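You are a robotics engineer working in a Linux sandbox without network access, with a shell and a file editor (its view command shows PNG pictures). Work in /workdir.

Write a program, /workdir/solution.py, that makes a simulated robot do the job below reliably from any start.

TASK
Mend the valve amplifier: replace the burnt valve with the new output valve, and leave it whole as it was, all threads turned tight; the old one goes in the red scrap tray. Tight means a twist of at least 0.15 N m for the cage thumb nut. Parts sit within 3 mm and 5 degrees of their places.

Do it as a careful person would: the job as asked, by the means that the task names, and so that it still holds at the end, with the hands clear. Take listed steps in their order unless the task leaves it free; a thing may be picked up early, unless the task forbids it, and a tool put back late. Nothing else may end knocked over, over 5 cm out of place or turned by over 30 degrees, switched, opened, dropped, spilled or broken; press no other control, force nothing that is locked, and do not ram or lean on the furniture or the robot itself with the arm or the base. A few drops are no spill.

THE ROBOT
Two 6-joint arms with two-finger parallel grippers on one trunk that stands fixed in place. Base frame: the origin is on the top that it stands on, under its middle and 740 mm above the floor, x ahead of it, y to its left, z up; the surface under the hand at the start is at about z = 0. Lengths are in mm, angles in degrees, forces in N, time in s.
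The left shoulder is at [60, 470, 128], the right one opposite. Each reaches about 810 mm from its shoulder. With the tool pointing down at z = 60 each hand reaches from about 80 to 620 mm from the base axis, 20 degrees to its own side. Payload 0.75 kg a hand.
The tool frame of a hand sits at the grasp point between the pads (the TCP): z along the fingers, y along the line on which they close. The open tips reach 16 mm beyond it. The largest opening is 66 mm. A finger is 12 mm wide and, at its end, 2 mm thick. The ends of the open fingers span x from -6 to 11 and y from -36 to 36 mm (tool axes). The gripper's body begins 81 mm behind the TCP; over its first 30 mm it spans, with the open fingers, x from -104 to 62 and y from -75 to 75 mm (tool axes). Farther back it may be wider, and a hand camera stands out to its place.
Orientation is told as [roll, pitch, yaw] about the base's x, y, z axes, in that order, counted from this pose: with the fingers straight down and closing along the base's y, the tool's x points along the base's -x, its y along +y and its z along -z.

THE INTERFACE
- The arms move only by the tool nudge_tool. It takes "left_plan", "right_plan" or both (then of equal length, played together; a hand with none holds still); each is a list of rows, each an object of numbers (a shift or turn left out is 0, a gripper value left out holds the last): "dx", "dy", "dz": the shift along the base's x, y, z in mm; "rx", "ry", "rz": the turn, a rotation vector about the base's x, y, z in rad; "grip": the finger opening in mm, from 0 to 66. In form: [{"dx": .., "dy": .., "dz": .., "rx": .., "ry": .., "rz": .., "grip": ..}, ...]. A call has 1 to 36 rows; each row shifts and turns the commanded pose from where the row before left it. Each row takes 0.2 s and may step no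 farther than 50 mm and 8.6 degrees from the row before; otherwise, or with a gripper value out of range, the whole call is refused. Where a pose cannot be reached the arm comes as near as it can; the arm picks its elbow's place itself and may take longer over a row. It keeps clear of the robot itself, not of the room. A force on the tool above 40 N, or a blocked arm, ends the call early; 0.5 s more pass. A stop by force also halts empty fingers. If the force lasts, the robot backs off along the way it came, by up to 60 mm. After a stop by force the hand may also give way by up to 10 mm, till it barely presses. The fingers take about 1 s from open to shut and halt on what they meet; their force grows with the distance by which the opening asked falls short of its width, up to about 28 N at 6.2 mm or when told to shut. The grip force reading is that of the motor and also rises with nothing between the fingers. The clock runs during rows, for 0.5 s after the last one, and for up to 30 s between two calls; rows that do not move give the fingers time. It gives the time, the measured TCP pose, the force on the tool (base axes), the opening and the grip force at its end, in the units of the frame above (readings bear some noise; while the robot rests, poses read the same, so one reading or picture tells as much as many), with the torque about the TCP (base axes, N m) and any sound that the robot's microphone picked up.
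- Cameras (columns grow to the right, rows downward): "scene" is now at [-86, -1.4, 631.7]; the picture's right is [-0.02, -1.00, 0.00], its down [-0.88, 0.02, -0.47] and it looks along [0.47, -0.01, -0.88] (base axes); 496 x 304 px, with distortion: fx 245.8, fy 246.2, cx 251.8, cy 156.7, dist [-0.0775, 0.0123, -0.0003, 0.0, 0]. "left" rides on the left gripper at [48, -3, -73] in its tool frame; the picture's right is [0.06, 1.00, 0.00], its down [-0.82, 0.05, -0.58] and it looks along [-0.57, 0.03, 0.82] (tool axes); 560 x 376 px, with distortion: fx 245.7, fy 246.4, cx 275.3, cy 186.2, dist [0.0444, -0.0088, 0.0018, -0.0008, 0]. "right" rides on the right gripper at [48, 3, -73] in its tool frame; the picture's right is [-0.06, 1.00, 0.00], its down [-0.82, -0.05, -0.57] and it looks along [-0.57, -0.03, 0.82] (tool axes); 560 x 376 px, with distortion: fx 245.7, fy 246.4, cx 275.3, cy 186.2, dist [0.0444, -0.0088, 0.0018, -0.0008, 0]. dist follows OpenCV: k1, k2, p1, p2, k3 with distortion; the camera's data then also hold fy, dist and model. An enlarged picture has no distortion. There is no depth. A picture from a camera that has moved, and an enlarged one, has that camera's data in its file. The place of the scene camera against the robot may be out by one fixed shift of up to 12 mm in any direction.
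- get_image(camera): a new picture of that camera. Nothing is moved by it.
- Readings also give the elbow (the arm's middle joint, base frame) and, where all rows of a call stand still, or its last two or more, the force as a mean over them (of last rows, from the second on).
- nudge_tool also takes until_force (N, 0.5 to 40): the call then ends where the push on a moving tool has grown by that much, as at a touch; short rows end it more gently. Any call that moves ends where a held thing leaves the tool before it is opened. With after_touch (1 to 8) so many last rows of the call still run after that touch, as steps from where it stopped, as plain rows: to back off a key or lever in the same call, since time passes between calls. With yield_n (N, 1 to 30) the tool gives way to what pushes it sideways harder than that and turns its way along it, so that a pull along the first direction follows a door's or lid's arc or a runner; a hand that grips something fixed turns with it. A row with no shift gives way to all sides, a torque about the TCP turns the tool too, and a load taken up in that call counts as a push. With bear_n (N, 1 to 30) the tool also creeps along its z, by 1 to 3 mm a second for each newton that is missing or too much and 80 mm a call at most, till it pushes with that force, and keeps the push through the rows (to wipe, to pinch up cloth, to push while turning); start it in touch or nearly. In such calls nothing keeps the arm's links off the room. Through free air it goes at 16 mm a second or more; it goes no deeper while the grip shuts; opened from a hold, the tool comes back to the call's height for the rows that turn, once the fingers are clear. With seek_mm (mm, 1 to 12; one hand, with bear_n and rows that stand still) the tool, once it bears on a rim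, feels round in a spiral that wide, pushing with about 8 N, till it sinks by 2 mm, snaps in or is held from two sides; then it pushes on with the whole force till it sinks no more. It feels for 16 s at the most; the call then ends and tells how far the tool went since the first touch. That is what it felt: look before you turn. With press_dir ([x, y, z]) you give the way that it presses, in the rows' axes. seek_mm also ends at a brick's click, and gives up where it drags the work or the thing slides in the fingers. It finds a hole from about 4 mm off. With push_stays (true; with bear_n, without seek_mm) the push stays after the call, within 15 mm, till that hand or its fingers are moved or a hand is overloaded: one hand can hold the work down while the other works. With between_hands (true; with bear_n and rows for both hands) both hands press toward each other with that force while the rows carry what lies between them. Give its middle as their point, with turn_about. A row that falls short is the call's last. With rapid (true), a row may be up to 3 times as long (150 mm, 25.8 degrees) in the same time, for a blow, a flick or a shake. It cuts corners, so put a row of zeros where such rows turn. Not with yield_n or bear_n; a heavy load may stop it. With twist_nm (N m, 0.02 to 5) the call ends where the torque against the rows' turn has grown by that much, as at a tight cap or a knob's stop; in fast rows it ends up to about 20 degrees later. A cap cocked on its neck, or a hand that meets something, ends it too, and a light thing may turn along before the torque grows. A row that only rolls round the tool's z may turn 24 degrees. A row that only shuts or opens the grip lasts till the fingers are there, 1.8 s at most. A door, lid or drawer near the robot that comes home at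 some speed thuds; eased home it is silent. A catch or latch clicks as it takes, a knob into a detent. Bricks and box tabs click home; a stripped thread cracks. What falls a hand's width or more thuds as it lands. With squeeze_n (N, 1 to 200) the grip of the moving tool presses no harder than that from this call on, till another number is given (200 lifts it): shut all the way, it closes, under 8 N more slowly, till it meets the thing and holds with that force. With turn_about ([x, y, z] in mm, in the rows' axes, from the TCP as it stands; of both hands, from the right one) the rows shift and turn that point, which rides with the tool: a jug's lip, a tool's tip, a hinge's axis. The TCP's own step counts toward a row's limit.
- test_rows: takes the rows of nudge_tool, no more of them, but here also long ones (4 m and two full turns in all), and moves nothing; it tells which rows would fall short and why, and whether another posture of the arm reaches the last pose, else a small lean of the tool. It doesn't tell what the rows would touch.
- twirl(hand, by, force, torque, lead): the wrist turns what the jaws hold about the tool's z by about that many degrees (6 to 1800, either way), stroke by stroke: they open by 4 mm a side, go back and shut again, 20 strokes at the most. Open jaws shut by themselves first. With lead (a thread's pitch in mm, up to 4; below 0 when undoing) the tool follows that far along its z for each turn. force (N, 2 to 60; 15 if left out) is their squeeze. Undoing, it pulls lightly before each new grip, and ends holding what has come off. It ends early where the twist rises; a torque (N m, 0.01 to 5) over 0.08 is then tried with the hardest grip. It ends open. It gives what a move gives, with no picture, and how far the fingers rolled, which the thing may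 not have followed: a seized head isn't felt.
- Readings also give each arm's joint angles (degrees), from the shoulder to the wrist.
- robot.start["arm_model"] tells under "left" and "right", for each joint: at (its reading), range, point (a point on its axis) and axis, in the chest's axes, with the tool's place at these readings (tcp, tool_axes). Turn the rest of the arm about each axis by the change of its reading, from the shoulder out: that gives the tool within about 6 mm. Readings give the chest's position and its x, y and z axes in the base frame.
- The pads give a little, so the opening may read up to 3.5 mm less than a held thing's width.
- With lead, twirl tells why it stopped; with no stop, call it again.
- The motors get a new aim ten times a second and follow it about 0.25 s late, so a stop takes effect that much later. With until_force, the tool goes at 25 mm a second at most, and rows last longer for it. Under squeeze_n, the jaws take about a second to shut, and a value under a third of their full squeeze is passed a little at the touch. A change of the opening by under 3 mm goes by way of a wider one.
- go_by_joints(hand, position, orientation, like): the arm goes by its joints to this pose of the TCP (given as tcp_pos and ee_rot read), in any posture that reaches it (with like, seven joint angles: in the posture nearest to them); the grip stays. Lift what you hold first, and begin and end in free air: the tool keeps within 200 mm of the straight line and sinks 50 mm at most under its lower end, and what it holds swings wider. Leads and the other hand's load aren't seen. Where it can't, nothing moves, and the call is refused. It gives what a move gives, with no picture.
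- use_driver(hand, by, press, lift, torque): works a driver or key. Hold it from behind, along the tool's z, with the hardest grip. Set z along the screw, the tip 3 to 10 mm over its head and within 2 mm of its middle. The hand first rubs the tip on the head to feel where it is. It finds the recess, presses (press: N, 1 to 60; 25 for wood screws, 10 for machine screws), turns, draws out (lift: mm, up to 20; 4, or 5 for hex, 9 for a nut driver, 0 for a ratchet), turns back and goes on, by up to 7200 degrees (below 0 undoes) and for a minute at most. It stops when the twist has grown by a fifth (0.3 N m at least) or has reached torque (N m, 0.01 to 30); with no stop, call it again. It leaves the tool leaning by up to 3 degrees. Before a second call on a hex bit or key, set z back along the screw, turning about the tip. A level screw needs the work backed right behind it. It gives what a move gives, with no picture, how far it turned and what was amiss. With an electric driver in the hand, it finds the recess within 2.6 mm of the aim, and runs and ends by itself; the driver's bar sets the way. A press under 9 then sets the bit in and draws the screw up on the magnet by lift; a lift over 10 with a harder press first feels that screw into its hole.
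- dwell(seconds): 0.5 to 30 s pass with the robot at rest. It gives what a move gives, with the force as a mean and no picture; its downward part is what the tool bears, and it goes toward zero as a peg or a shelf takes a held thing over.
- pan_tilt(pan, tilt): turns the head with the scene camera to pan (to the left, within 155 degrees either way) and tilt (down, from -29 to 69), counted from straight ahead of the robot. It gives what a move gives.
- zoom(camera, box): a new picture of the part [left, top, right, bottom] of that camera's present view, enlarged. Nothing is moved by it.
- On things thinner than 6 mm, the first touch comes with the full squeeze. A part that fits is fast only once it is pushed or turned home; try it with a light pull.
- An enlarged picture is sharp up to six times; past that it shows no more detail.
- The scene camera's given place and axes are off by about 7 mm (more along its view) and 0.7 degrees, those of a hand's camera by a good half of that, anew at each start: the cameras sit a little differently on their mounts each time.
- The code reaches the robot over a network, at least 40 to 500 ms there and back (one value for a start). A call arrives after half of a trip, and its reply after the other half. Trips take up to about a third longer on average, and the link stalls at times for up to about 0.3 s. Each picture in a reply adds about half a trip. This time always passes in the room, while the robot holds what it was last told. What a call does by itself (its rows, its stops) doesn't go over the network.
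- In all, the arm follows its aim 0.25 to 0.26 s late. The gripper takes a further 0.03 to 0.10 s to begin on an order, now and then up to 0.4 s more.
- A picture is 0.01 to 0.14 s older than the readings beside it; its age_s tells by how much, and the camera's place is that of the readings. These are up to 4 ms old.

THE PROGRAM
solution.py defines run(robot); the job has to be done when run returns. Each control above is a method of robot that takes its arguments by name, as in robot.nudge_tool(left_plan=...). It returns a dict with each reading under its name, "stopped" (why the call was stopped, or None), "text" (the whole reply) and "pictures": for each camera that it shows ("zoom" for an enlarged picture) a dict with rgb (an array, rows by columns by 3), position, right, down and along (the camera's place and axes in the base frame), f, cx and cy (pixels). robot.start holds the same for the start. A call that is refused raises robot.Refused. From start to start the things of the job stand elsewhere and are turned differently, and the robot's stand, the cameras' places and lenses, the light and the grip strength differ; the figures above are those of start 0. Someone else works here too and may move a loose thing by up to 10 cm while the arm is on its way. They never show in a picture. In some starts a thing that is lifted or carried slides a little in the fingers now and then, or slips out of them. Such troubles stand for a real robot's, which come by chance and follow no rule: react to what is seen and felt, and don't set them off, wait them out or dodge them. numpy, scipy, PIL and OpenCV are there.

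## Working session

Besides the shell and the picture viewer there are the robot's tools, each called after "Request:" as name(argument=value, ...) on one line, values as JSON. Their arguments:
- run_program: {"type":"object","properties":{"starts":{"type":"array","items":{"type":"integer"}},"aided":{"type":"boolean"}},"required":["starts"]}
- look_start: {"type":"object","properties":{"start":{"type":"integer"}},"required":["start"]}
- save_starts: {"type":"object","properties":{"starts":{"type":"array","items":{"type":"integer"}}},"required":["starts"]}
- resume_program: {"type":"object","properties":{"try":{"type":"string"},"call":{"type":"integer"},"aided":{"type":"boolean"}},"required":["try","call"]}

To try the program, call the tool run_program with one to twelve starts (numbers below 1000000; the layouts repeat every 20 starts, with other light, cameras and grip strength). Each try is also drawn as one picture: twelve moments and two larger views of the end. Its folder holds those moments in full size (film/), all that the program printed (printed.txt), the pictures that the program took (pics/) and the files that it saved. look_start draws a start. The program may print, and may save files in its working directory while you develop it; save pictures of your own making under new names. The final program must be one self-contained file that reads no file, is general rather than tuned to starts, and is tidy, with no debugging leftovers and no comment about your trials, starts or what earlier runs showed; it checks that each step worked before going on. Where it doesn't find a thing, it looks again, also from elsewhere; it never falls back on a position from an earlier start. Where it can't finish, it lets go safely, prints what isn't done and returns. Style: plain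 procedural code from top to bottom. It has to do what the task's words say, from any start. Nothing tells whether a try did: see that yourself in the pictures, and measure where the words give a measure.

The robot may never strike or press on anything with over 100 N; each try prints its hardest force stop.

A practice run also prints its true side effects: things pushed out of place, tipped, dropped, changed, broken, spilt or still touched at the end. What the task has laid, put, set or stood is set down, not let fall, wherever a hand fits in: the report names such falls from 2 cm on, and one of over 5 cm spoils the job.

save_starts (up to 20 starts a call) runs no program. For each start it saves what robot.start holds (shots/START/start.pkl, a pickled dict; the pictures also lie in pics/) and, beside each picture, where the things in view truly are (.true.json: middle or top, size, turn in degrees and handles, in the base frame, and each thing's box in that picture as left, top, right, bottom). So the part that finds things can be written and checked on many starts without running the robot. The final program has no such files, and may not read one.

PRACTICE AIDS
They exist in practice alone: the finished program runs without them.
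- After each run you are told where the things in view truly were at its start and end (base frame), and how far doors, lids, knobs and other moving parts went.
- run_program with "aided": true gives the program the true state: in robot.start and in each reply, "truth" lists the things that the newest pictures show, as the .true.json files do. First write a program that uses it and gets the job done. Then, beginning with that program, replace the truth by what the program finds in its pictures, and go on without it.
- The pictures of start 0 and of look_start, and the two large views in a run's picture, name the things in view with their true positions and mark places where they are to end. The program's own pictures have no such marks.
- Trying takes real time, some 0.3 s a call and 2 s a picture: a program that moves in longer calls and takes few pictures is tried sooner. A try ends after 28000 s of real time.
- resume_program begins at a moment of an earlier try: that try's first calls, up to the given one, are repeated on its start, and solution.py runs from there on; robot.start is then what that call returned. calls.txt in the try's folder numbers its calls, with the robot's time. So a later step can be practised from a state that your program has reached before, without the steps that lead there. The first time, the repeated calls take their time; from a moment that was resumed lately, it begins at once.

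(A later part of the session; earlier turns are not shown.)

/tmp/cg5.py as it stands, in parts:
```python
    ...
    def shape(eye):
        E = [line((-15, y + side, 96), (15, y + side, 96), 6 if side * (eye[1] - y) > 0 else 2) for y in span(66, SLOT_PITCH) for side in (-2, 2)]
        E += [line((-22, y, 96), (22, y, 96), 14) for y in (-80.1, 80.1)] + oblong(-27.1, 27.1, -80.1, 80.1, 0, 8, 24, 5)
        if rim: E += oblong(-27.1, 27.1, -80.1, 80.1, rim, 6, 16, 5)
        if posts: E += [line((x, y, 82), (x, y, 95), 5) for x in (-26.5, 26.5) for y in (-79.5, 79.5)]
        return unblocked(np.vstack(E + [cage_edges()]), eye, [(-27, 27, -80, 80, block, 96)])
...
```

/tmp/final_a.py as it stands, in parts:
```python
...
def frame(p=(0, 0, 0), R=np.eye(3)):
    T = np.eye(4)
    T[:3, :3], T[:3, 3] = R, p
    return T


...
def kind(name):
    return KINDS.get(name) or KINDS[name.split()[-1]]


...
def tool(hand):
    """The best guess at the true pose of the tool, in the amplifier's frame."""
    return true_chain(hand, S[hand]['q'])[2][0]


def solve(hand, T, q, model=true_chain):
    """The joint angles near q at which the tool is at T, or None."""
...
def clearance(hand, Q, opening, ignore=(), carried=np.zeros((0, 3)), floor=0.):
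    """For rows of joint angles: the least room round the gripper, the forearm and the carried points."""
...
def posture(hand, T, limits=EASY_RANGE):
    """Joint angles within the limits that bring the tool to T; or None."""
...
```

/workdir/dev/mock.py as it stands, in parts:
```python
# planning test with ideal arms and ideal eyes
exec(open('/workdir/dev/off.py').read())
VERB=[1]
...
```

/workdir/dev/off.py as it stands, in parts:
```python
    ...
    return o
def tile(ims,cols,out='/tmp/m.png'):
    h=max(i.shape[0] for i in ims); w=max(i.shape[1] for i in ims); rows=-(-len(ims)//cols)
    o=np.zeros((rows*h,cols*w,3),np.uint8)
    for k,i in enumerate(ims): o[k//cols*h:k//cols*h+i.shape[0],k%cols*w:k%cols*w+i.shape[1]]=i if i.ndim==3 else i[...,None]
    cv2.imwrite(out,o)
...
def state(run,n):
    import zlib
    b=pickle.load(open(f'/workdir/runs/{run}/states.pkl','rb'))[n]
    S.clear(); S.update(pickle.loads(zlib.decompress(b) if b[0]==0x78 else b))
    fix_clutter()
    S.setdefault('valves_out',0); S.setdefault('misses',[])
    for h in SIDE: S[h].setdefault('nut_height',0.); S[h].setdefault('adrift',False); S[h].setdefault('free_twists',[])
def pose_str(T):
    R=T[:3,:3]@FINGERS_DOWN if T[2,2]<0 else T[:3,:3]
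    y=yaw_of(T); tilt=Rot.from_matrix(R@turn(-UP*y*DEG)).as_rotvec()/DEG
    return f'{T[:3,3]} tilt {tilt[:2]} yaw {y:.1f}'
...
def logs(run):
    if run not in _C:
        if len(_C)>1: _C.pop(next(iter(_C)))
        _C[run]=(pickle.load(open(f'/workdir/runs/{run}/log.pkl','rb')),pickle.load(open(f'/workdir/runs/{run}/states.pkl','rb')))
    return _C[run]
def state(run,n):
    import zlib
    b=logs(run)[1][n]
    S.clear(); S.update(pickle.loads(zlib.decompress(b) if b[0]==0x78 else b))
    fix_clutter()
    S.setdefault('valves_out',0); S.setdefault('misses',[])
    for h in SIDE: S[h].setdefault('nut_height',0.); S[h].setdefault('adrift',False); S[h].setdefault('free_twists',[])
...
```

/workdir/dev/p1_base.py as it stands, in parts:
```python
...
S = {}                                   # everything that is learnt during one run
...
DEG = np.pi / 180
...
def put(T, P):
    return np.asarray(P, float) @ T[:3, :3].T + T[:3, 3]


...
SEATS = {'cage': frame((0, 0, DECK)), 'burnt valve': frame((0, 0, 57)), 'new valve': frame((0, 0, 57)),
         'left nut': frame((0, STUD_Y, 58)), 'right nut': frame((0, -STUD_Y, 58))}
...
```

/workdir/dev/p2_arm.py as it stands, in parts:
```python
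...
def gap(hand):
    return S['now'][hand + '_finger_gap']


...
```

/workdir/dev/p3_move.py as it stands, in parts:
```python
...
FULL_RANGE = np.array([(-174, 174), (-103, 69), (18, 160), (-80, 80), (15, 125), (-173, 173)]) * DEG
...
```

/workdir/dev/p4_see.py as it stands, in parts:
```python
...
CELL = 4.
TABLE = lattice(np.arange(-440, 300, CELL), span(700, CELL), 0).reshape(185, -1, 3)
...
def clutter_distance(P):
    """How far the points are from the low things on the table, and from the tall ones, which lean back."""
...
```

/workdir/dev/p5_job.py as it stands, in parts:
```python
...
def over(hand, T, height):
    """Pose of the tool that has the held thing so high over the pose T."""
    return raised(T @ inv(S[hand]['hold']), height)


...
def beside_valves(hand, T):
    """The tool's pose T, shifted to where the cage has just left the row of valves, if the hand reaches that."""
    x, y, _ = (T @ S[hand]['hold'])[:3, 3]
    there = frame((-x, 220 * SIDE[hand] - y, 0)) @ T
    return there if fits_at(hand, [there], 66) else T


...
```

```bash
cd /workdir && sed -n '/STEP putting the cage back/,$p' runs/058_start508/dbg.txt | cut -c1-260 | sed -n 41,75p; sed -n 100,290p dev/p4_see.py
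```

```text
[245] shut left t 468.70 [175.33 307.34  93.68] tilt [-0.11  0.02] yaw -87.4 F [2.2, -2.2, 6.9] T [0.24, 0.0, 0.07] gap 53.40 gf 32.80 q6 -67.00
[246] pull left t 470.00 [176.16 307.97 100.19] tilt [ 0.16 -0.16] yaw -87.6 F [-0.4, -1.1, -7.2] T [0.0, -0.09, 0.07] gap 53.40 gf 33.00 q6 -67.00
[248] hold cage score 0.79 n 161 x [ 0.22  0.08 -0.15] [0.25 0.01 0.05]
[248] TROUBLE putting the cage back the left hand finds no clear way 
[249] TROUBLE putting the cage back the left hand finds no clear way 
[250] TROUBLE putting the cage back the left hand finds no clear way 
[251] TROUBLE putting the cage back the left hand finds no clear way 
[252] TROUBLE putting the cage back the left hand finds no clear way 
[253] TROUBLE putting the cage back the left hand finds no clear way 
[254] TROUBLE putting the cage back the left hand finds no clear way 
[255] TROUBLE putting the cage back the left hand finds no clear way 
[255] travel left 22 [[133.0, 385.0, 117.0], [88.0, 324.0, 114.0]] ends [ 0. 20.] 14
[257] bearing left score 0.74 n 40 x [ 0.01 -0.18  0.07] [0.04 0.01 0.03]
[257] hold cage score 0.77 n 161 x [ 0.01 -0.01  0.01] [0.1  0.03 0.01]
[258] settled left 1 1.59 [-1.39 -0.06 -0.62 -0.07  0.08  0.03]
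[261] touched left -8 [-1.81  0.34  0.78  0.23  0.52 -0.07] [-3.2, -0.8, 23.2]
[267] travel left 0 [[70.0, 298.0, 260.0]] ends [ 49.24 104.43] 14

def map_table(view):
    """Notes how far each place on the table is from things that have no model here, and from the table's edge.
    Whatever stands farther back than the amplifier, like its leaflet, is taken to be tall."""
    free = from_above(view, tints(view)['table'] | without_known(view)['hidden'], 0)[0] > 0.5
    free = cv2.morphologyEx(free.astype(np.uint8), cv2.MORPH_CLOSE, np.ones((3, 3)))
    behind_amp = from_above(view, without_known(view, S['at'])['hidden'], 0)[0] > 0.5
    low = (free * ~behind_amp | (TABLE[..., 0] < 150)).astype(np.uint8)
    S['clutter'] = [cv2.distanceTransform(np.pad(free, 1), cv2.DIST_L2, 3)[1:-1, 1:-1] * CELL,
                    cv2.distanceTransform(low, cv2.DIST_L2, 3) * CELL]
    dbg_map(np.hstack(S['clutter']))


def clutter_distance(P):
    """How far the points are from the low things on the table, and from the tall ones, which lean back."""
    if S['clutter'] is None:
        return np.full(P.shape[:-1], 1e3)
    found = []
    for distance, slope, top in zip(S['clutter'], (0, 0.25), (25, 280)):
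        cell = np.round((P[..., :2] - P[..., 2:] * [slope, 0] - TABLE[0, 0, :2]) / CELL).astype(int)
        cell = np.clip(cell, 0, np.array(TABLE.shape[:2]) - 1)
        found.append(np.maximum(distance[cell[..., 0], cell[..., 1]], P[..., 2] - top))
    return np.minimum(*found)


def related(name):
    """The thing, with what it may lie in or on, or hold."""
    under = ['tray'] * (name == 'burnt valve' or name in S['lost']) + ['cage'] * name.endswith('nut')
    return [name] + under + ['burnt valve'] * (name == 'tray')


def in_tray(point):
    return 'tray' in S['at'] and (np.abs(put(inv(S['at']['tray']), point)) < [45, 70, 40]).all()


def spot_under(name, point):
    """The place under the point on which a thing would rest: a stud, the deck, the tray's floor or the table."""
    if -36 < point[0] < 132 and abs(point[1]) < 150 and point[2] > DECK:
        on_stud = name.endswith('nut') and np.hypot(point[0], abs(point[1]) - STUD_Y) < 9
        return np.r_[point[:2], DECK + 8 * on_stud]
    return np.r_[point[:2], 4 * (name != 'tray' and in_tray(point * [1, 1, 0]))]


def likely_spots(view, name):
    """Places on the table and on the amplifier's deck where the colours suggest the thing, the likeliest first."""
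    size, cue = np.ptp(kind(name)['hull'], axis=0).mean() / CELL, name.split()[-1]
    colours, base, spots, robot = tints(view), put(S['amp'], TABLE), [], robot_hulls()
    round_about = cv2.GaussianBlur(from_above(view, colours['table'], 0)[0], (0, 0), 1.3 * size)
    possible = (from_shoulders(TABLE) > 130) & (np.hypot(base[..., 0], base[..., 1]) > 55) & (base[..., 0] > -85)
    possible &= round_about > 0.1
    on_deck = (TABLE[..., 0] > -36) & (TABLE[..., 0] < 132) & (np.abs(TABLE[..., 1]) < 150)
    was, roam = (S['at'][name][:2, 3], 300 if name in S['lost'] else 150) if name in S['at'] else ((-80, 0), 500)
    near = np.exp(-((TABLE[..., :2] - was) ** 2).sum(2) / roam ** 2)
    for level, allowed in ((0, possible & ~on_deck & (TABLE[..., 0] < 230)), (DECK, on_deck)):
        image = colours['dark' if level and cue == 'valve' else cue]
        seen = from_above(without_known(view, related(name), AMP_HULLS[bool(level):] + robot * (cue == 'cage')), image,
                          level + 0.7 * middle_of(name)[2])[0]
        if cue == 'valve':
            seen = seen * (cv2.dilate(cv2.morphologyEx(seen, cv2.MORPH_OPEN, disc(12)), disc(5)) < 0.5)
        if cue == 'tray':
            seen = cv2.morphologyEx(seen, cv2.MORPH_CLOSE, disc(15))
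        merit = cv2.GaussianBlur(seen, (0, 0), size / 3) - 1.5 * cv2.GaussianBlur(seen, (0, 0), size)
        merit = merit * (merit > 0.06) * allowed
        for _ in range(10):
            best = np.unravel_index(merit.argmax(), merit.shape)
            if merit[best] > 0:
                spots.append((merit[best] * near[best], spot_under(name, TABLE[best] + (level + 1) * UP)))
            merit[np.linalg.norm(TABLE - TABLE[best], axis=2) < max(45, 3 * size)] = 0
    return [spot for _, spot in sorted(spots, key=lambda s: -s[0])]


def lying(name, spot, R):
    """Pose of a thing that is turned by R and rests on a level surface, with its middle over the spot."""
    return frame(spot - (R @ middle_of(name)) * [1, 1, 0] - (kind(name)['hull'] @ R[2]).min() * UP, R)


def resting(name, spot, tilt=0., azimuth=0.):
    return lying(name, spot, turn(UP * azimuth * DEG) @ turn((0, tilt * DEG, 0)))


def tilt_of(T):
    return np.degrees(np.arccos(np.clip(T[2, 2], -1, 1)))


def lean_of(T):
    return 180 - tilt_of(T)


def doubt_for(name, T, mm, degrees):
    """A spread of poses, in which a round thing keeps its turn about its own axis."""
    keep = np.eye(6)
    keep[3:, 3:] -= is_round(name) * np.outer(T[:3, 2], T[:3, 2])
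    return keep @ spread(np.array(mm), degrees) @ keep


def looks_like(view, name, T):
    """Whether the colours at this pose are those of the thing."""
    middle = np.broadcast_to(middle_of(name), kind(name)['hull'].shape)
    uv = project(view, put(T, np.vstack([middle + k * (kind(name)['hull'] - middle) for k in (.3, .6, .8)])))
    uv = uv[in_sight(view, uv)]
    return len(uv) > 5 and sample(tints(view)[name.split()[-1]].astype(np.float32), uv).mean() > 0.3


def tumbled_poses(view, spot):
    """The poses near the spot, at any tilt, in which the cage's lid, rim and ears best match what is dark."""
    def small(image):
        return cv2.GaussianBlur(cv2.resize(image, None, fx=1 / 3, fy=1 / 3, interpolation=cv2.INTER_AREA), (0, 0), 1)

    def match(place, R):
        T = lying('cage', place, R)
        uv, middle = project(view, put(T, CAGE_SOLIDS)), put(T, middle_of('cage'))
        corner, size = uv.min((0, 1)) - 20, np.ptp(uv, axis=(0, 1))[::-1].astype(int) + 40
        model = np.zeros(np.minimum(size, view['hidden'].shape), np.float32)
        for part, shade in zip((uv - corner).round().astype(np.int32), [0.6] + [1] * 8):
            cv2.fillConvexPoly(model, cv2.convexHull(part), shade)
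        model = small(model) - cv2.GaussianBlur(small(model), (0, 0), 3.5)
        _, merit, _, at = cv2.minMaxLoc(cv2.matchTemplate(dark, model / (np.linalg.norm(model) + 1), cv2.TM_CCORR))
        pixels = project(view, middle + np.eye(3)[:2]) - project(view, middle)
        shift = np.linalg.lstsq(pixels.T, 3 * (np.array(at) - 30) - corner, rcond=None)[0]
        return merit * (np.linalg.norm(shift) < 130), place + np.r_[shift, 0], R

    hidden = without_known(view, ['cage'], AMP_HULLS[1:] + robot_hulls())['hidden']
    dark = np.pad(small(np.where(hidden, 0.3, tints(view)['cage']).astype(np.float32)), 30)
    turns = Rot.from_euler('ZXY', lattice(range(-90, 90, 12), span(36, 12), range(-180, 180, 15)), degrees=True)
    found = [match(spot, R) for R in turns.as_matrix()]
    for n, step in ((30, 6), (10, 3), (5, 2)):
        found = [max((match(place, turn(v * DEG) @ R) for v in lattice(*[span(step, step)] * 3)), key=lambda f: f[0])
                 for _, place, R in sorted(found, key=lambda f: -f[0])[:n]]
    return [lying('cage', place, R) for _, place, R in found]


def recognise(view, name, spot, reach, fine):
    """The best fit of the thing, in any way that it can rest, within that reach of the spot."""
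    def best_of(poses, reaches):
        return max((fit([view], shape, T, doubt_for(name, T, (4, 4, 1), (.4, .4, 8)), put(T, middle_of(name)), reaches)
                    for T in poses), key=lambda f: f['score'])

    shape, maps, fits = kind(name)['shape'], edge_maps(view), []
    for tilt in kind(name)['tilts']:
        turns = not is_round(name) or tilt % 180 > 0
        steps = lattice(span(reach, fine), span(reach, fine), 0, 0, 0, span(10 * turns, 10) * DEG)
        found = []
        for azimuth in range(-90, 270 if tilt else 90, 30) if turns else (0,):
            T = resting(name, spot, tilt, azimuth)
            found += [(merit, shifted(T, x, spot)) for merit, x in best_steps(view, shape, T, steps, spot, 6, 2, maps)]
        best = best_of([T for _, T in sorted(found, key=lambda f: -f[0])[:3]], (8, 5, 3, 2, 2))
        if name == 'cage' and best['score'] < 0.78:
            propped = [lying(name, spot, turn((angle * DEG, 0, 0))) for angle in span(44, 4)]
            found = [(merit, shifted(T, x)) for T in propped for merit, x in
                     best_steps(view, shape, T, steps[steps[:, 5] == 0], spot, 6, 1, maps)]
            poses = [T for _, T in sorted(found, key=lambda f: -f[0])[:3]] + tumbled_poses(view, spot)
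            poses += [frame(-far * view['T'][:3, 2]) @ best['T'] for far in (0, 12)]
            best = max((best_fit(view, name, T, spread(8, 5), put(T, middle_of(name)), [np.zeros(6)]) for T in poses),
                       key=lambda f: f['score'] * min(f['count'], 180))
        elif 0.3 < best['score'] < 0.55:
            best = best_of([frame(shift) @ best['T'] for shift in lattice(span(1, 1), span(1, 1), 0)], (3, 2, 2))
        fits.append(best)
    return max(fits, key=lambda f: f['count'] * (f['score'] - 0.4))


def search(view, name, hand=None):
    """Looks for the thing in the view: where it was, and wherever else it seems to be."""
    size = np.linalg.norm(np.ptp(kind(name)['hull'], axis=0))
    tries, least, enough, fewest = (2, 0.55, 0.72, 120) if name == 'cage' else (6, 0.43, 0.5, 40)
    spots = likely_spots(view, name)[:tries] + [SEATS.get(name, np.eye(4))[:3, 3]] * (name in S['lost'])
    if name in S['at']:
        spots.insert(name in S['lost'], spot_under(name, put(S['at'][name], middle_of(name))))
    best = dict(score=0, T=None)
    for spot in spots:
        close = enlarged(view, spot + middle_of(name) / 2, 0.45 * size + 45, hand)
        rays = (lattice(*map(range, close['hidden'].shape))[:, ::-1] - close['c']) / close['f']
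        uv = project(view, put(view['T'], np.c_[rays, np.ones(len(rays))]))
        close['hidden'] = ~in_sight(view, uv, -99).reshape(close['hidden'].shape)
        close = without_known(close, related(name), AMP_HULLS[-2:] + robot_hulls() * (name == 'cage'))
        found = recognise(close, name, spot, 14 + size / 5, 1.5 + size / 120)
        dbg_fit(f'{name} at {spot}', [close], kind(name)['shape'], found)
        if found['score'] > max(best['score'], least) and found['count'] > fewest:
            best = found if looks_like(close, name, found['T']) else best
        if best['score'] > enough:
            break
    if best['T'] is not None:
        S['at'][name] = best['T']
        S['lost'].discard(name)
    return best['T'] is not None


def best_fit(view, name, T, doubt, pivot, starts):
    """The best fit of the thing from these steps off T. The cage also fits fairly well when it is off by a slot."""
    def best_of(steps):
        return max((fit([view], kind(name)['shape'], T, doubt, pivot, (6, 4, 3, 2, 2), x) for x in steps),
                   key=lambda f: f['score'])
```

```bash
cd /workdir && cat > /tmp/t5.py <<'E'
exec(open('/workdir/dev/off.py').read())
state('058_start508',248)
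hand='left'; H=S[hand]
seat=SEATS['cage']
T=beside_valves(hand, over(hand, seat, 104)); print(pose_str(T), pose_str(tool(hand)))
goal=posture(hand,T,FULL_RANGE)
carried = put(H['hold'], kind(H['held'])['hull'])
P=put(tool(hand),carried); d=clutter_distance(P); print(P[d<5], d[d<5])
print(clearance(hand,np.array([H['q'],goal]),gap(hand),carried=carried))
for dz in (0,10,20,40,80,120):
    print(dz,[round(float(clearance(hand,solve(hand,frame((dx,dy,dz))@tool(hand),H['q']),gap(hand),carried=carried)[0])) for dx,dy in ((0,0),(-10,0),(-20,0),(-40,0),(-70,0),(0,20),(0,70),(-70,70))])
m=np.hstack(S['clutter']); im=np.clip(m[::-1,::-1]*3+60*(m[::-1,::-1]>0),0,255).astype(np.uint8)
im=cv2.cvtColor(im,cv2.COLOR_GRAY2BGR)
for p in P:
    c=np.round((p[:2]-TABLE[0,0,:2])/CELL).astype(int)
    for o in (0,TABLE.shape[1]): im[TABLE.shape[0]-1-c[0], TABLE.shape[1]-1-c[1]+o]=(0,0,255)
cv2.imwrite('/tmp/m.png',cv2.resize(im,None,fx=1.6,fy=1.6))
E
python3 /tmp/t5.py; ls runs/058_start508/pics | grep scene.png | tail -3
```

```text
[ -0.12 220.28 254.13] tilt [-0.08 -0.45] yaw -89.9 [174.92 308.76 110.47] tilt [0.15 0.22] yaw -87.5
[[166.65 172.41  15.91]
 [192.63 173.5   15.61]
 [191.84 192.49  15.69]] [0. 0. 3.]
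[ 0.   29.75]
0 [0, 0, 0, 3, 16, 3, 16, 16]
10 [0, 0, 0, 3, 22, 3, 26, 26]
20 [0, 0, 0, 7, 22, 5, 36, 36]
40 [0, 0, 0, 11, 22, 7, 56, 56]
80 [0, 0, 3, 22, 42, 7, 57, 82]
120 [0, 3, 11, 30, 44, 9, 58, 87]
257_scene.png
259_scene.png
265_scene.png
```

View /tmp/m.png

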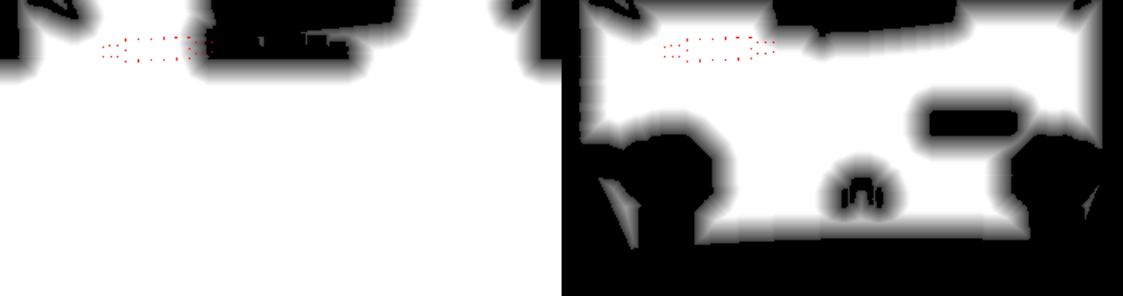

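```bash
cd /workdir && grep -E "DROP|TROUBLE|rearrange|^\[[0-9]+\] take |shut|sight left nut|hold left nut|touched" runs/058_start503/dbg.txt | sed -n '1,3p;14,70p' | cut -c1-250
```

```text
[55] DROP left nut [  1.41 190.25  80.01] tilt [-0.37 -0.31] yaw 21.3
[57] TROUBLE undoing the thumb nuts the left nut slipped out of the fingers 
[88] touched right -5 [-0.37 -1.28 -0.28 -0.05  0.21  0.12] [1.1, -0.1, 14.3]
[241] touched left -3 [-0.28 -2.15 -4.93 -0.01 -0.02 -0.23] [0.8, -0.5, 12.9]
[252] touched left -3 [-0.87  0.82 -0.03  0.31  0.2  -0.01] [2.9, -5.1, 9.5]
[262] take left nut left [  1.53 188.8   23.53] tilt [0. 0.] yaw -90.0
[264] sight left nut score 0.78 n 69 x [ 0.16  0.05 -0.01] [ 0.06  0.04 -0.  ]
[265] sight left nut score 0.77 n 68 x [-0.04  0.15 -0.01] [ 0.13  0.07 -0.  ]
[269] shut left t 558.00 [  6.92 186.16  37.71] tilt [-2.03 -1.63] yaw -90.9 F [-1.7, 4.7, 3.3] T [-0.74, -0.04, -0.12] gap 0.00 gf 22.40 q6 -46.70
[271] TROUBLE putting the thumb nuts on the fingers did not get the left nut 
[288] take left nut left [  1.72 188.88  23.52] tilt [ 0. -0.] yaw -90.0
[290] sight left nut score 0.74 n 68 x [ 0.36 -0.28 -0.03] [0.17 0.01 0.  ]
[295] sight left nut score 0.76 n 69 x [-0.23  0.   -0.01] [0.12 0.06 0.  ]
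[305] shut left t 605.00 [  6.63 184.67  38.67] tilt [-2.15 -1.85] yaw -89.8 F [-4.6, 14.3, 20.3] T [-3.71, 0.02, -0.58] gap 0.00 gf 22.80 q6 -45.30
[307] TROUBLE putting the thumb nuts on the fingers did not get the left nut 
[324] take left nut left [  1.76 191.85  23.54] tilt [-0.01 -0.  ] yaw 90.0
[327] sight left nut score 0.75 n 69 x [-0.3  -2.67 -0.02] [-0.09 -0.03 -0.  ]
[334] sight left nut score 0.80 n 68 x [0.07 0.3  0.01] [-0.15  0.06 -0.  ]
[344] shut left t 664.60 [  0.49 192.06  39.16] tilt [3.33 2.87] yaw 90.3 F [1.4, -3.7, 1.2] T [0.04, 0.06, -0.06] gap 0.00 gf 22.70 q6 135.10
[346] TROUBLE putting the thumb nuts on the fingers did not get the left nut 
[363] take left nut left [  1.76 191.86  23.54] tilt [-0. -0.] yaw 90.0
[366] sight left nut score 0.80 n 68 x [-0.49 -2.39 -0.02] [-0.14  0.02 -0.  ]
[373] sight left nut score 0.82 n 68 x [ 0.23 -0.    0.02] [-0.13  0.    0.  ]
[383] shut left t 728.10 [  2.64 189.08  40.6 ] tilt [2.26 2.06] yaw 90.1 F [0.0, 0.9, 1.5] T [-0.08, -0.05, -0.07] gap 0.00 gf 23.00 q6 134.90
[385] TROUBLE putting the thumb nuts on the fingers did not get the left nut 
[402] take left nut left [  2.15 191.82  23.54] tilt [-0. -0.] yaw 75.0
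[404] sight left nut score 0.78 n 69 x [-0.55 -2.5  -0.01] [-0.17  0.08 -0.  ]
[411] sight left nut score 0.81 n 69 x [ 0.17  0.27 -0.01] [-0.13  0.02  0.  ]
[421] shut left t 790.80 [  3.54 189.02  39.63] tilt [2.09 1.87] yaw 75.2 F [0.3, -1.1, 2.4] T [-0.09, -0.03, 0.11] gap 0.00 gf 23.30 q6 120.00
[423] TROUBLE putting the thumb nuts on the fingers did not get the left nut 
[439] take left nut left [  2.16 191.82  23.55] tilt [-0.   -0.01] yaw 75.0
[441] sight left nut score 0.78 n 68 x [-0.39 -2.42 -0.02] [-0.15  0.04 -0.  ]
[448] sight left nut score 0.79 n 69 x [ 0.07  0.05 -0.02] [-0.16  0.05 -0.  ]
[458] shut left t 851.30 [  4.43 187.53  39.34] tilt [1.69 1.91] yaw 75.1 F [0.5, -2.5, 1.6] T [0.11, 0.03, 0.08] gap 0.00 gf 22.80 q6 119.60
[460] TROUBLE putting the thumb nuts on the fingers did not get the left nut 
[477] take left nut left [  1.34 191.78  23.55] tilt [-0.01 -0.01] yaw 105.0
[480] sight left nut score 0.64 n 68 x [ 0.93 -0.68 -0.  ] [-0.02 -0.07  0.  ]
[487] sight left nut score 0.78 n 69 x [-0.26 -0.25  0.01] [-0.12  0.02 -0.  ]
[497] shut left t 915.90 [  1.89 186.56  40.61] tilt [1.36 2.35] yaw 104.8 F [1.6, 0.0, 2.9] T [0.04, 0.12, -0.1] gap 0.00 gf 22.90 q6 148.90
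[499] TROUBLE putting the thumb nuts on the fingers did not get the left nut 
[516] take left nut left [  1.39 191.79  23.56] tilt [-0.   -0.01] yaw 105.0
[519] sight left nut score 0.76 n 69 x [ 0.63 -0.88 -0.01] [-0.12  0.02 -0.  ]
[526] sight left nut score 0.81 n 69 x [-0.09  0.09  0.01] [-0.09 -0.01  0.  ]
[536] shut left t 979.80 [  3.67 188.29  39.3 ] tilt [1.64 1.75] yaw 105.1 F [2.3, -2.5, 1.7] T [0.02, 0.08, -0.08] gap 0.00 gf 22.80 q6 149.50
[538] TROUBLE putting the thumb nuts on the fingers did not get the left nut 
[556] take left nut left [  1.01 189.14  23.53] tilt [ 0.   -0.01] yaw -120.0
[558] sight left nut score 0.52 n 69 x [ 2.23  1.2  -0.01] [ 0.12 -0.02  0.  ]
[565] sight left nut score 0.47 n 68 x [ 0.11  0.16 -0.01] [0.11 0.01 0.  ]
[575] shut left t 1039.50 [  3.13 188.68  26.41] tilt [-0.63 -0.45] yaw -121.4 F [-2.7, 3.2, -0.3] T [-0.02, -0.13, 0.02] gap 22.60 gf 29.00 q6 -76.50
[576] hold left nut score 0.50 n 40 x [-0.37 -0.02 -0.  ] [-0.02  0.02  0.  ]
[579] hold left nut score 0.59 n 40 x [-0.11  0.1  -0.01] [-0.02  0.03  0.  ]
[581] hold left nut score 0.30 n 40 x [ 0.01  0.02 -0.  ] [-0.04  0.01  0.  ]
[588] hold left nut score 0.35 n 40 x [ 0.06 -0.02 -0.  ] [0.   0.02 0.  ]
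[595] hold left nut score 0.44 n 40 x [ 0.17  0.01 -0.  ] [0.01 0.02 0.  ]
[603] touched left 3 [-7.85 -4.44 -4.35 -1.16  2.28  0.22] [-0.9, -0.2, 2.5]
[607] hold left nut score 0.44 n 40 x [-0.01  0.04 -0.  ] [-0.    0.02  0.  ]
[614] hold left nut score 0.44 n 40 x [-0.03  0.01 -0.  ] [-0.02  0.01  0.  ]
[621] hold left nut score 0.41 n 40 x [ 0.09  0.03 -0.  ] [0.01 0.01 0.  ]
[629] touched left 3 [-2.64 -0.92 -7.91  0.12  0.8  -0.01] [0.8, -0.7, 11.7]
[633] hold left nut score 0.44 n 40 x [ 0.03 -0.01 -0.  ] [0.02 0.02 0.  ]
```

```bash
cd /workdir && sed -n '/STEP putting the thumb nuts on/,$p' runs/058_start517/dbg.txt | grep -E "DROP|TROUBLE|rearrange|^\[[0-9]+\] take |shut|sight left nut|hold left nut|touched|left nut at|settled|travel" | cut -c1-250 | head -40; grep -E "DROP" runs/058_*/dbg.txt | cut -c1-150
```

```text
[279] travel left 0 [[20.0, 288.0, 260.0]] ends [ 11.09 149.12] 14
[283] left nut at [ -4.75 163.88   0.  ] score 0.41 n 131 x [ 0.47 -0.37  0.  ] [ 0.02  0.01 -0.39]
[284] left nut at [-240. -660.    0.] score 0.31 n 81 x [-0.    0.03  0.01] [ 0.08 -0.12  0.28]
[286] travel left 0 [[-60.0, 260.0, 200.0]] ends [149.12 117.31] 14
[289] left nut at [ -4.75 163.88   0.  ] score 0.60 n 90 x [ 0.8  -0.25  0.18] [-0.14  0.15 -0.42]
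[289] travel left 0 [[20.0, 288.0, 260.0]] ends [118.56 149.12] 14
[290] rearrange left nut left -4 [  2.65 158.19   6.58] tilt [-41.62 -48.58] yaw 139.6 tool [ -7.92 167.23  22.02] tilt [ -9.75 -11.4 ] yaw -40.5 to 12 [-22.29 212.99   1.46] tilt [  6.   -10.39] yaw -149.8 [-19.17 214.79  21.93] tilt [-18.49  32.02]
[290] travel left 0 [[-18.0, 176.0, 70.0]] ends [149.12   0.12] 14
[292] sight left nut score 0.82 n 76 x [-1.41  0.25  0.22] [ 0.53 -0.34  1.28]
[293] TROUBLE putting the thumb nuts on stopped in row 5 (left hand): the force on the tool passed its limit at 47 N (the readings are from after the stop); the commanded pose is now the measured one 
[296] travel left 0 [[20.0, 288.0, 260.0]] ends [ 23.13 149.12] 14
[304] left nut at [ -5.44 164.07   0.  ] score 0.45 n 115 x [-0.16 -0.51 -0.01] [-0.33 -0.11  0.67]
[305] left nut at [-240. -660.    0.] score 0.23 n 79 x [-0.71  0.01 -0.03] [-0.15  0.25 -0.61]
[310] left nut at [ -5.44 164.07   0.  ] score 0.46 n 115 x [-0.12 -0.56  0.  ] [-0.27 -0.14  0.55]
[311] left nut at [  -4. -352.    0.] score 0.27 n 83 x [-0.56  0.18 -0.02] [-0.38  0.44 -1.19]
[312] left nut at [-224. -660.    0.] score 0.25 n 78 x [ 0.05  0.18 -0.01] [ 0.1  -0.19  0.45]
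[314] travel left 0 [[-60.0, 260.0, 200.0]] ends [150.78 117.47] 14
[317] left nut at [ -5.44 164.07   0.  ] score 0.60 n 90 x [-0.37 -0.41  0.25] [ 0.09 -0.03  0.18]
[317] travel left 0 [[20.0, 288.0, 260.0]] ends [118.25 150.78] 14
[318] rearrange left nut left -4 [  2.68 158.31   6.65] tilt [-40.9  -49.18] yaw 140.2 tool [ -8.01 167.21  22.1 ] tilt [ -9.6  -11.53] yaw -39.8 to 12 [-22.29 212.99   1.46] tilt [  6.   -10.39] yaw -150.1 [-19.18 214.79  21.93] tilt [-18.48  32.02]
[318] travel left 0 [[-18.0, 175.0, 70.0]] ends [149.12   0.2 ] 14
[320] sight left nut score 0.82 n 76 x [-1.34  0.63  0.32] [ 0.48 -0.23  1.06]
[321] TROUBLE putting the thumb nuts on stopped in row 5 (left hand): the force on the tool passed its limit at 46 N (the readings are from after the stop); the commanded pose is now the measured one 
[324] travel left 0 [[20.0, 288.0, 260.0]] ends [ 27.61 150.78] 14
[332] left nut at [ -5.19 164.38   0.  ] score 0.43 n 115 x [0.1  0.44 0.02] [ 0.17 -0.13 -0.35]
[333] left nut at [  -4. -300.    0.] score 0.30 n 84 x [0.65 0.74 0.01] [ 1.22 -1.46  3.9 ]
[334] left nut at [-244. -660.    0.] score 0.21 n 89 x [-0.38  0.17  0.01] [-0.8  -1.32  3.16]
[339] left nut at [ -5.19 164.38   0.  ] score 0.43 n 115 x [0.08 0.44 0.01] [ 0.13 -0.12 -0.27]
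[340] left nut at [  -4. -300.    0.] score 0.30 n 84 x [0.65 0.75 0.01] [ 1.24 -1.47  3.94]
[341] left nut at [-236. -660.    0.] score 0.28 n 76 x [-0.38  0.38 -0.03] [ 0.   -0.03 -2.93]
[343] travel left 0 [[-60.0, 260.0, 200.0]] ends [154.6  117.44] 14
[346] left nut at [ -5.19 164.38   0.  ] score 0.58 n 90 x [-0.55 -0.51  0.23] [-2.7   1.65 -6.49]
[346] travel left 0 [[20.0, 288.0, 260.0]] ends [119.58 150.78] 14
[347] TROUBLE putting the thumb nuts on the left nut is out of reach 
[355] left nut at [ -3.8  163.99   0.  ] score 0.47 n 115 x [-0.21 -0.42  0.01] [-0.17 -0.08  0.34]
[356] left nut at [  -4. -300.    0.] score 0.31 n 84 x [-0.97 -0.1  -0.04] [-0.82  0.5  -1.96]
[357] left nut at [-240. -660.    0.] score 0.30 n 70 x [-0.62  0.62 -0.04] [-0.02  0.14 -0.28]
[362] left nut at [ -3.8  163.99   0.  ] score 0.47 n 115 x [-0.24 -0.45  0.  ] [-0.17 -0.09  0.35]
[363] left nut at [  -4. -300.    0.] score 0.30 n 84 x [0.64 0.75 0.01] [ 1.22 -1.46  3.9 ]
[364] left nut at [  -4. -352.    0.] score 0.27 n 83 x [-0.38  0.08 -0.02] [-0.33  0.39 -1.04]
runs/058_start503/dbg.txt:[55] DROP left nut [  1.41 190.25  80.01] tilt [-0.37 -0.31] yaw 21.3
runs/058_start504/dbg.txt:[57] DROP left nut [ 57.89 211.09  79.14] tilt [ 0.16 -0.23] yaw 60.1
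runs/058_start504/dbg.txt:[185] DROP new valve [-142.08   -5.66   26.  ] tilt [ 0.4  -0.36] yaw 6.9
runs/058_start506/dbg.txt:[179] DROP new valve [-4.51 -2.62 86.85] tilt [ 0.01 -0.19] yaw 0.4
runs/058_start507/dbg.txt:[187] DROP new valve [-68.88 -11.43  90.93] tilt [0.12 0.1 ] yaw 9.3
runs/058_start508/dbg.txt:[53] DROP left nut [ -4.06 203.86  39.81] tilt [ 0.02 -0.07] yaw 27.2
runs/058_start510/dbg.txt:[172] DROP new valve [-1.57 -0.27 87.59] tilt [-0.17 -0.2 ] yaw -1.4
runs/058_start511/dbg.txt:[69] DROP right nut [ -39.02 -143.77   77.9 ] tilt [ 0.24 -0.08] yaw 25.4
runs/058_start515/dbg.txt:[74] DROP right nut [ -69.6  -187.42   72.95] tilt [0.89 0.09] yaw 19.7
runs/058_start515/dbg.txt:[177] DROP new valve [-36.3   -2.06  89.1 ] tilt [-0.06 -0.15] yaw 0.2
runs/058_start517/dbg.txt:[154] DROP burnt valve [  92.89 -313.58   37.15] tilt [-29.57  -0.56] yaw -0.4
runs/058_start519/dbg.txt:[140] DROP burnt valve [  95.44 -232.96   35.84] tilt [30.57 -0.05] yaw -179.5
```

```bash
cd /workdir && awk -F'[][]' '$2>=262 && $2<=346' runs/058_start503/dbg.txt | grep -E "settled|>>|shut|bearing|travel" | cut -c1-330 | head -40; cat > /tmp/t5.py <<'E'
exec(open('/workdir/dev/off.py').read())
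run='058_start503'
for n in (262,265,266,267,268,269,270,271,272,273,288,295,305,324,334,344,556,575,603):
    state(run,n); H=S['left']; r=S['now']
    print(n,logs(run)[0][n-1][0],'sag',H['sag']/DEG,'aim-q',(H['aim']-H['q'])/DEG,'F',r['left_force'],r['left_ft_torque'], 'z %.1f'%tool('left')[2,3])
E
python3 /tmp/t5.py
```

```text
[262] travel left 0 [[2.0, 189.0, 44.0]] ends [165.55   4.8 ] 14
[264] bearing left score 0.53 n 65 x [ 0.57 -0.49  0.55] [-0.01  0.02  0.01]
[264] settled left 0 1.19 [-0.85  0.63 -0.16  0.41  0.21 -0.28]
[265] bearing left score 0.58 n 69 x [ 0.05 -0.17 -0.08] [0.01 0.01 0.  ]
[265] settled left 0 0.26 [-0.16 -0.14  0.57  0.41  0.26 -0.18]
[268] settled left 1 8.42 [ -6.07   3.66 -15.35   2.53   2.02   0.95]
[269] shut left t 558.00 [  6.92 186.16  37.71] tilt [-2.03 -1.63] yaw -90.9 F [-1.7, 4.7, 3.3] T [-0.74, -0.04, -0.12] gap 0.00 gf 22.40 q6 -46.70
[274] travel left 0 [[10.0, 297.0, 260.0]] ends [ 55.45 165.55] 14
[288] travel left 0 [[2.0, 189.0, 44.0]] ends [158.42   4.88] 14
[290] bearing left score 0.68 n 66 x [0.24 0.55 0.37] [-0.06  0.03 -0.07]
[294] settled left 4 1.39 [-0.42  0.72 -4.45  0.61  0.37  0.29]
[295] bearing left score 0.65 n 70 x [-0.04 -0.03  0.13] [-0.01  0.02 -0.03]
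[301] settled left 5 1.72 [-0.97  0.93 -3.8   0.62  0.36  0.26]
[304] settled left 1 7.26 [ -4.66   3.86 -15.29   2.42   1.91  -0.21]
[305] shut left t 605.00 [  6.63 184.67  38.67] tilt [-2.15 -1.85] yaw -89.8 F [-4.6, 14.3, 20.3] T [-3.71, 0.02, -0.58] gap 0.00 gf 22.80 q6 -45.30
[310] travel left 0 [[10.0, 297.0, 260.0]] ends [ 32.83 161.73] 14
[324] travel left 0 [[2.0, 192.0, 74.0]] ends [152.94  32.75] 14
[327] bearing left score 0.75 n 37 x [-0.84 -1.38 -0.06] [-0.04  0.04 -0.03]
[333] settled left 5 4.31 [ 1.67 -2.23 -9.01 -4.79 -3.98 -0.11]
[334] bearing left score 0.69 n 34 x [-0.82 -1.28  0.21] [-0.03  0.05 -0.02]
[340] settled left 5 5.30 [  1.11  -3.43 -14.19  -3.85  -3.02  -0.13]
[343] settled left 1 4.64 [  0.95  -2.32 -15.84  -3.56  -2.82  -0.18]
[344] shut left t 664.60 [  0.49 192.06  39.16] tilt [3.33 2.87] yaw 90.3 F [1.4, -3.7, 1.2] T [0.04, 0.06, -0.06] gap 0.00 gf 22.70 q6 135.10
262 zoom sag [-0.06  0.24 -0.1   0.07  0.06  0.15] aim-q [-0.34 -0.59 -0.09  0.07 -0.03  0.13] F [3.9, -3.9, 3.6] [0.01, -0.1, 0.01] z 262.6
265 get_image sag [-0.02  0.24 -0.04  0.07  0.08  0.13] aim-q [ 0.29  0.07 -0.25  0.01  0.29 -0.22] F [2.7, 1.1, 6.4] [-1.41, 0.18, -0.01] z 42.9
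266 nudge_tool sag [ 0.13  0.49 -0.03  0.03  0.13  0.13] aim-q [ 0.66  2.74 -0.06 -0.28  0.31  1.51] F [-10.8, 23.5, 31.4] [-5.43, -0.69, -1.09] z 37.9
267 nudge_tool sag [ 0.28  0.74 -0.03 -0.02  0.14  0.23] aim-q [ 0.83  3.07 -0.42 -0.35  0.29  1.74] F [-3.2, 4.6, 0.1] [-0.1, -0.04, -0.1] z 38.5
268 nudge_tool sag [ 0.45  0.99 -0.01 -0.07  0.14  0.33] aim-q [ 1.02  3.36 -0.21 -0.34  0.51  2.14] F [-0.6, 1.2, 2.3] [0.09, 0.11, -0.05] z 38.8
269 nudge_tool sag [ 0.45  0.99 -0.01 -0.07  0.14  0.33] aim-q [ 1.01  3.18 -0.23 -0.32  0.29  2.11] F [-1.7, 4.7, 3.3] [-0.74, -0.04, -0.12] z 37.7
270 nudge_tool sag [ 0.45  0.99 -0.01 -0.07  0.14  0.33] aim-q [ 0.99  3.12 -0.15 -0.22  0.21  2.03] F [-2.1, 6.0, 2.8] [-0.92, -0.14, -0.11] z 37.7
271 nudge_tool sag [ 0.44  1.24  0.14 -0.07  0.19  0.33] aim-q [ 0.69  1.66 -0.31 -0.28  0.61  1.26] F [-1.2, -0.3, -4.4] [-0.08, -0.09, 0.05] z 70.3
272 nudge_tool sag [ 0.44  1.24  0.14 -0.07  0.19  0.33] aim-q [ 0.44  1.63 -0.27 -0.54  0.48  1.33] F [-1.0, -0.8, -3.7] [0.13, 0.0, 0.08] z 77.0
273 nudge_tool sag [ 0.44  1.49  0.29 -0.07  0.25  0.33] aim-q [ 0.52  1.17  0.09 -0.65  0.66  1.36] F [-0.8, -0.8, -3.5] [-0.02, -0.06, 0.07] z 122.9
288 zoom sag [0.27 1.24 0.44 0.   0.25 0.28] aim-q [-1.05 -0.54  2.34  0.63  0.34  0.31] F [-0.6, -0.4, -4.6] [-0.08, -0.05, -0.12] z 271.7
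295 get_image sag [0.51 2.49 0.47 0.   0.29 0.76] aim-q [ 0.31  2.95  0.02 -0.2   0.13  1.45] F [-3.4, 2.1, 0.2] [-0.09, 0.02, -0.03] z 48.2
305 nudge_tool sag [ 1.02  2.5   0.59 -0.24  0.34  1.53] aim-q [ 1.46  5.13  0.27 -0.42  0.67  2.09] F [-4.6, 14.3, 20.3] [-3.71, 0.02, -0.58] z 38.7
324 zoom sag [ 0.65  2.13  0.9  -0.22  0.32  1.43] aim-q [-0.97 -0.38  2.12  0.77  0.45  0.45] F [-0.6, -0.3, -4.2] [-0.04, -0.09, -0.1] z 264.9
334 get_image sag [ 0.34  0.38  1.95 -0.09 -0.21  1.22] aim-q [ 0.04 -2.33  6.13 -0.05 -8.64  1.11] F [4.4, -5.6, -0.3] [0.06, 0.02, -0.02] z 52.8
344 nudge_tool sag [ 0.37 -1.23  2.5  -0.05 -0.88  1.21] aim-q [ 0.13 -1.8   6.32 -0.04 -9.25  1.34] F [1.4, -3.7, 1.2] [0.04, 0.06, -0.06] z 39.2
556 zoom sag [ 0.9  -1.29  2.5  -1.13 -2.43  2.1 ] aim-q [-1.03 -0.57  2.91  0.85 -0.17 -0.46] F [-0.8, 0.1, -3.4] [-0.09, -0.08, 0.06] z 275.2
575 nudge_tool sag [ 1.86  2.5   1.09 -2.5  -1.26  2.5 ] aim-q [ 2.    3.04  0.02 -2.91 -0.77  4.33] F [-2.7, 3.2, -0.3] [-0.02, -0.13, 0.02] z 26.4
603 nudge_tool sag [-0.46  2.05  1.46 -0.63 -0.31  0.6 ] aim-q [-0.27  1.94  1.26  2.34 -0.37 -0.76] F [-0.9, -0.2, 2.5] [0.03, -0.1, 0.05] z 88.7
```

```bash
cd /workdir && cat > /tmp/t5.py <<'E'
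exec(open('/workdir/dev/off.py').read())
run='058_start503'
for n in (263,266,267,268,291,325,326,328,333,341,557,603):
    name,a,r=logs(run)[0][n-1]; state(run,n); H=S['left']
    print(n,name,'q',H['q']/DEG,'aim-q',(H['aim']-H['q'])/DEG,r['left_force'],r['left_ft_torque'], r['left_joint angles'][2])
    print('    ',[l for l in r['text'].split('\n') if not l.startswith(('left_','right_','chest','head pan','time:'))])
E
python3 /tmp/t5.py | cut -c1-500; cat dev/p2_arm.py | head -90
```

```text
263 nudge_tool q [ 49.86   1.28 126.45  -1.65  52.91 -45.29] aim-q [ 0.32  0.1  -0.02 -0.03  0.08 -0.25] [2.7, 1.1, 6.4] [-1.41, 0.18, -0.01] 0.0
     ["left joints allow a turn about the tool's z of: [130.0, -220.0]"]
266 nudge_tool q [ 49.53   1.51 127.7   -1.52  48.94 -46.73] aim-q [ 0.66  2.74 -0.06 -0.28  0.31  1.51] [-10.8, 23.5, 31.4] [-5.43, -0.69, -1.09] 0.0
     ["left joints allow a turn about the tool's z of: [130.0, -220.0]"]
267 nudge_tool q [ 49.5    1.42 127.66  -1.52  49.21 -46.66] aim-q [ 0.83  3.07 -0.42 -0.35  0.29  1.74] [-3.2, 4.6, 0.1] [-0.1, -0.04, -0.1] 0.0
     ["left joints allow a turn about the tool's z of: [130.0, -220.0]"]
268 nudge_tool q [ 49.46   1.39 127.64  -1.58  48.9  -46.96] aim-q [ 1.02  3.36 -0.21 -0.34  0.51  2.14] [-0.6, 1.2, 2.3] [0.09, 0.11, -0.05] 0.0
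     ["left joints allow a turn about the tool's z of: [130.0, -220.0]"]
291 nudge_tool q [ 49.75  -0.39 126.36  -1.85  53.31 -46.1 ] aim-q [ 0.89  3.16 -0.09 -0.04  0.38  1.46] [-0.4, 2.7, 1.6] [-0.08, -0.03, -0.03] 0.0
     ["left joints allow a turn about the tool's z of: [130.0, -220.0]"]
325 nudge_tool q [ 50.05   1.7  118.51  -2.38  67.92 134.73] aim-q [ 0.66 -2.21  6.43  0.21 -8.32  1.52] [1.9, -1.7, 2.6] [0.08, 0.03, -0.13] 0.0
     ["left joints allow a turn about the tool's z of: [310.0, -40.0]"]
326 nudge_tool q [ 50.01   1.73 118.5   -2.31  67.97 134.66] aim-q [ 0.7  -2.24  6.44  0.14 -8.37  1.58] [1.8, -0.8, 1.5] [0.1, 0.06, -0.09] 0.0
     ["left joints allow a turn about the tool's z of: [310.0, -40.0]"]
328 nudge_tool q [ 50.32   4.66 121.44  -2.08  61.91 135.35] aim-q [ 0.65 -1.7   6.16 -0.07 -8.67  1.29] [2.3, -1.3, 2.0] [0.04, 0.05, -0.1] 0.0
     ["left joints allow a turn about the tool's z of: [310.0, -40.0]"]
333 nudge_tool q [ 50.16   3.38 122.    -2.02  61.85 135.1 ] aim-q [ 0.06 -2.58  6.36  0.   -8.98  1.13] [4.4, -5.6, -0.3] [0.06, 0.02, -0.02] 0.0
     ["left joints allow a turn about the tool's z of: [310.0, -40.0]"]
341 nudge_tool q [ 49.91   3.85 124.42  -2.02  57.33 134.97] aim-q [ 0.69 -1.32  6.23  0.13 -9.21  1.01] [1.6, -1.2, 2.1] [0.13, -0.01, 0.03] 0.0
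     ["left joints allow a turn about the tool's z of: [310.0, -40.0]"]
557 nudge_tool q [ 49.25  -2.98 127.73   0.06  51.68 -77.2 ] aim-q [ 2.04  2.74  1.31 -2.86 -1.16  4.32] [1.2, 0.0, 2.8] [0.09, 0.02, -0.09] 0.0
     ["left joints allow a turn about the tool's z of: [90.0, -250.0]"]
603 nudge_tool q [ 57.82   5.26 111.52  -5.25  63.08 -14.29] aim-q [-0.27  1.94  1.26  2.34 -0.37 -0.76] [-0.9, -0.2, 2.5] [0.03, -0.1, 0.05] 0.0
     ["left joints allow a turn about the tool's z of: [160.0, -190.0]"]
# ---------------------------------------------------------------- the arms, and where their hands truly are

# The errors of an arm: joint offsets, the shift and turn of its foot and of its tool, and what is left locally.
ERROR_SIZES = np.r_[np.array([1.5, 1.5, 1.5, 3.5, 3, 3]) * DEG, [10] * 3, [1 * DEG] * 3, [1] * 3, [.3 * DEG] * 3,
                    [1] * 3, [.25 * DEG] * 3]
POSE_WEIGHTS = np.array([1, 1, 1, 150, 150, 150])


def chain(hand, q):
    """For rows of joint angles (rad): the axes and points of the six joints, and the tool's pose as it is read."""
    arm, q = S[hand]['model'], np.atleast_2d(q)
    T, axes, points = np.tile(np.eye(4), (len(q), 1, 1)), [], []
    for axis, point, angle in zip(arm['axis'], arm['point'], (q - arm['at']).T):
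        axes.append(T[:, :3, :3] @ axis)
        points.append(T[:, :3, :3] @ point + T[:, :3, 3])
        K, joint = np.cross(np.eye(3), axis), np.tile(np.eye(4), (len(q), 1, 1))
        joint[:, :3, :3] += np.sin(angle)[:, None, None] * K + (1 - np.cos(angle))[:, None, None] * (K @ K)
        joint[:, :3, 3] = point - joint[:, :3, :3] @ point
        T = T @ joint
    return np.stack(axes, 1), np.stack(points, 1), T @ arm['tool']


def reading(hand, q):
    return chain(hand, q)[2][0]


def true_chain(hand, q):
    """The same as chain, with the arm's errors as they are known, in the amplifier's frame."""
    errors = S[hand]['errors']
    axes, points, T = chain(hand, q + errors[:6])
    foot = shifted(np.eye(4), errors[6:12], S[hand]['model']['point'][0])
    T = foot @ T @ frame(errors[12:15], turn(errors[15:18]))
    T[:, :3, 3] += errors[18:21]
    T[:, :3, :3] = turn(errors[21:24]) @ T[:, :3, :3]
    foot = inv(S['amp']) @ foot
    return axes @ foot[:3, :3].T, put(foot, points), inv(S['amp']) @ T


def tool(hand):
    """The best guess at the true pose of the tool, in the amplifier's frame."""
    return true_chain(hand, S[hand]['q'])[2][0]


def solve(hand, T, q, model=true_chain):
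    """The joint angles near q at which the tool is at T, or None."""
    for _ in range(40):
        axes, points, now = (part[0] for part in model(hand, q))
        miss = between(now, T) * POSE_WEIGHTS
        if np.linalg.norm(miss) < 0.02:
            return q
        J = np.vstack([np.cross(axes, now[:3, 3] - points).T, axes.T]) * POSE_WEIGHTS[:, None]
        q = q + np.linalg.solve(J.T @ J + 20 * np.eye(6), J.T @ miss) / max(1, np.linalg.norm(miss) / 80)
    return None


def note_reading(hand, T):
    rough = np.array(S['now'][hand + '_joint angles'])[JOINTS] * DEG
    q = solve(hand, T, rough, chain)
    S[hand]['q'] = rough if q is None or np.abs(q - rough).max() > 0.1 else q


def call(name, **arguments):
    reply = getattr(S['robot'], name)(**arguments)
    sounds = ' '.join(row for row in reply['text'].splitlines() if row.startswith('heard'))
    S['valves_out'] += sounds.count('pop') - sounds.count('snap')
    if 'left_tcp_pos' in reply:
        before, S['now'] = S.get('now'), reply
        for hand in SIDE:
            if not before or any(before[hand + key] != reply[hand + key] for key in ('_tcp_pos', '_ee_rot')):
                R = Rot.from_euler('xyz', reply[hand + '_ee_rot'], degrees=True).as_matrix() @ FINGERS_DOWN
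                note_reading(hand, frame(reply[hand + '_tcp_pos'] + S[hand]['bias'], R))
    return reply


def gap(hand):
    return S['now'][hand + '_finger_gap']


def nominal_mount(hand):
    s = SIDE[hand]
    axes = [[0.0599 * s, 0.9982, 0], [-0.8168, 0.049 * s, -0.575], [-0.574, 0.0344 * s, 0.8182]]
    return frame((47.7, -2.9 * s, -73.9), Rot.from_matrix(np.array(axes).T).as_matrix())


def look(hand):
    """A picture of a hand's camera, placed in the tool's frame."""
    H = S[hand]
    view = make_view(call('get_image', camera=hand)['pictures'][hand])
    read = view['T'] @ inv(nominal_mount(hand))
    note_reading(hand, read)
```

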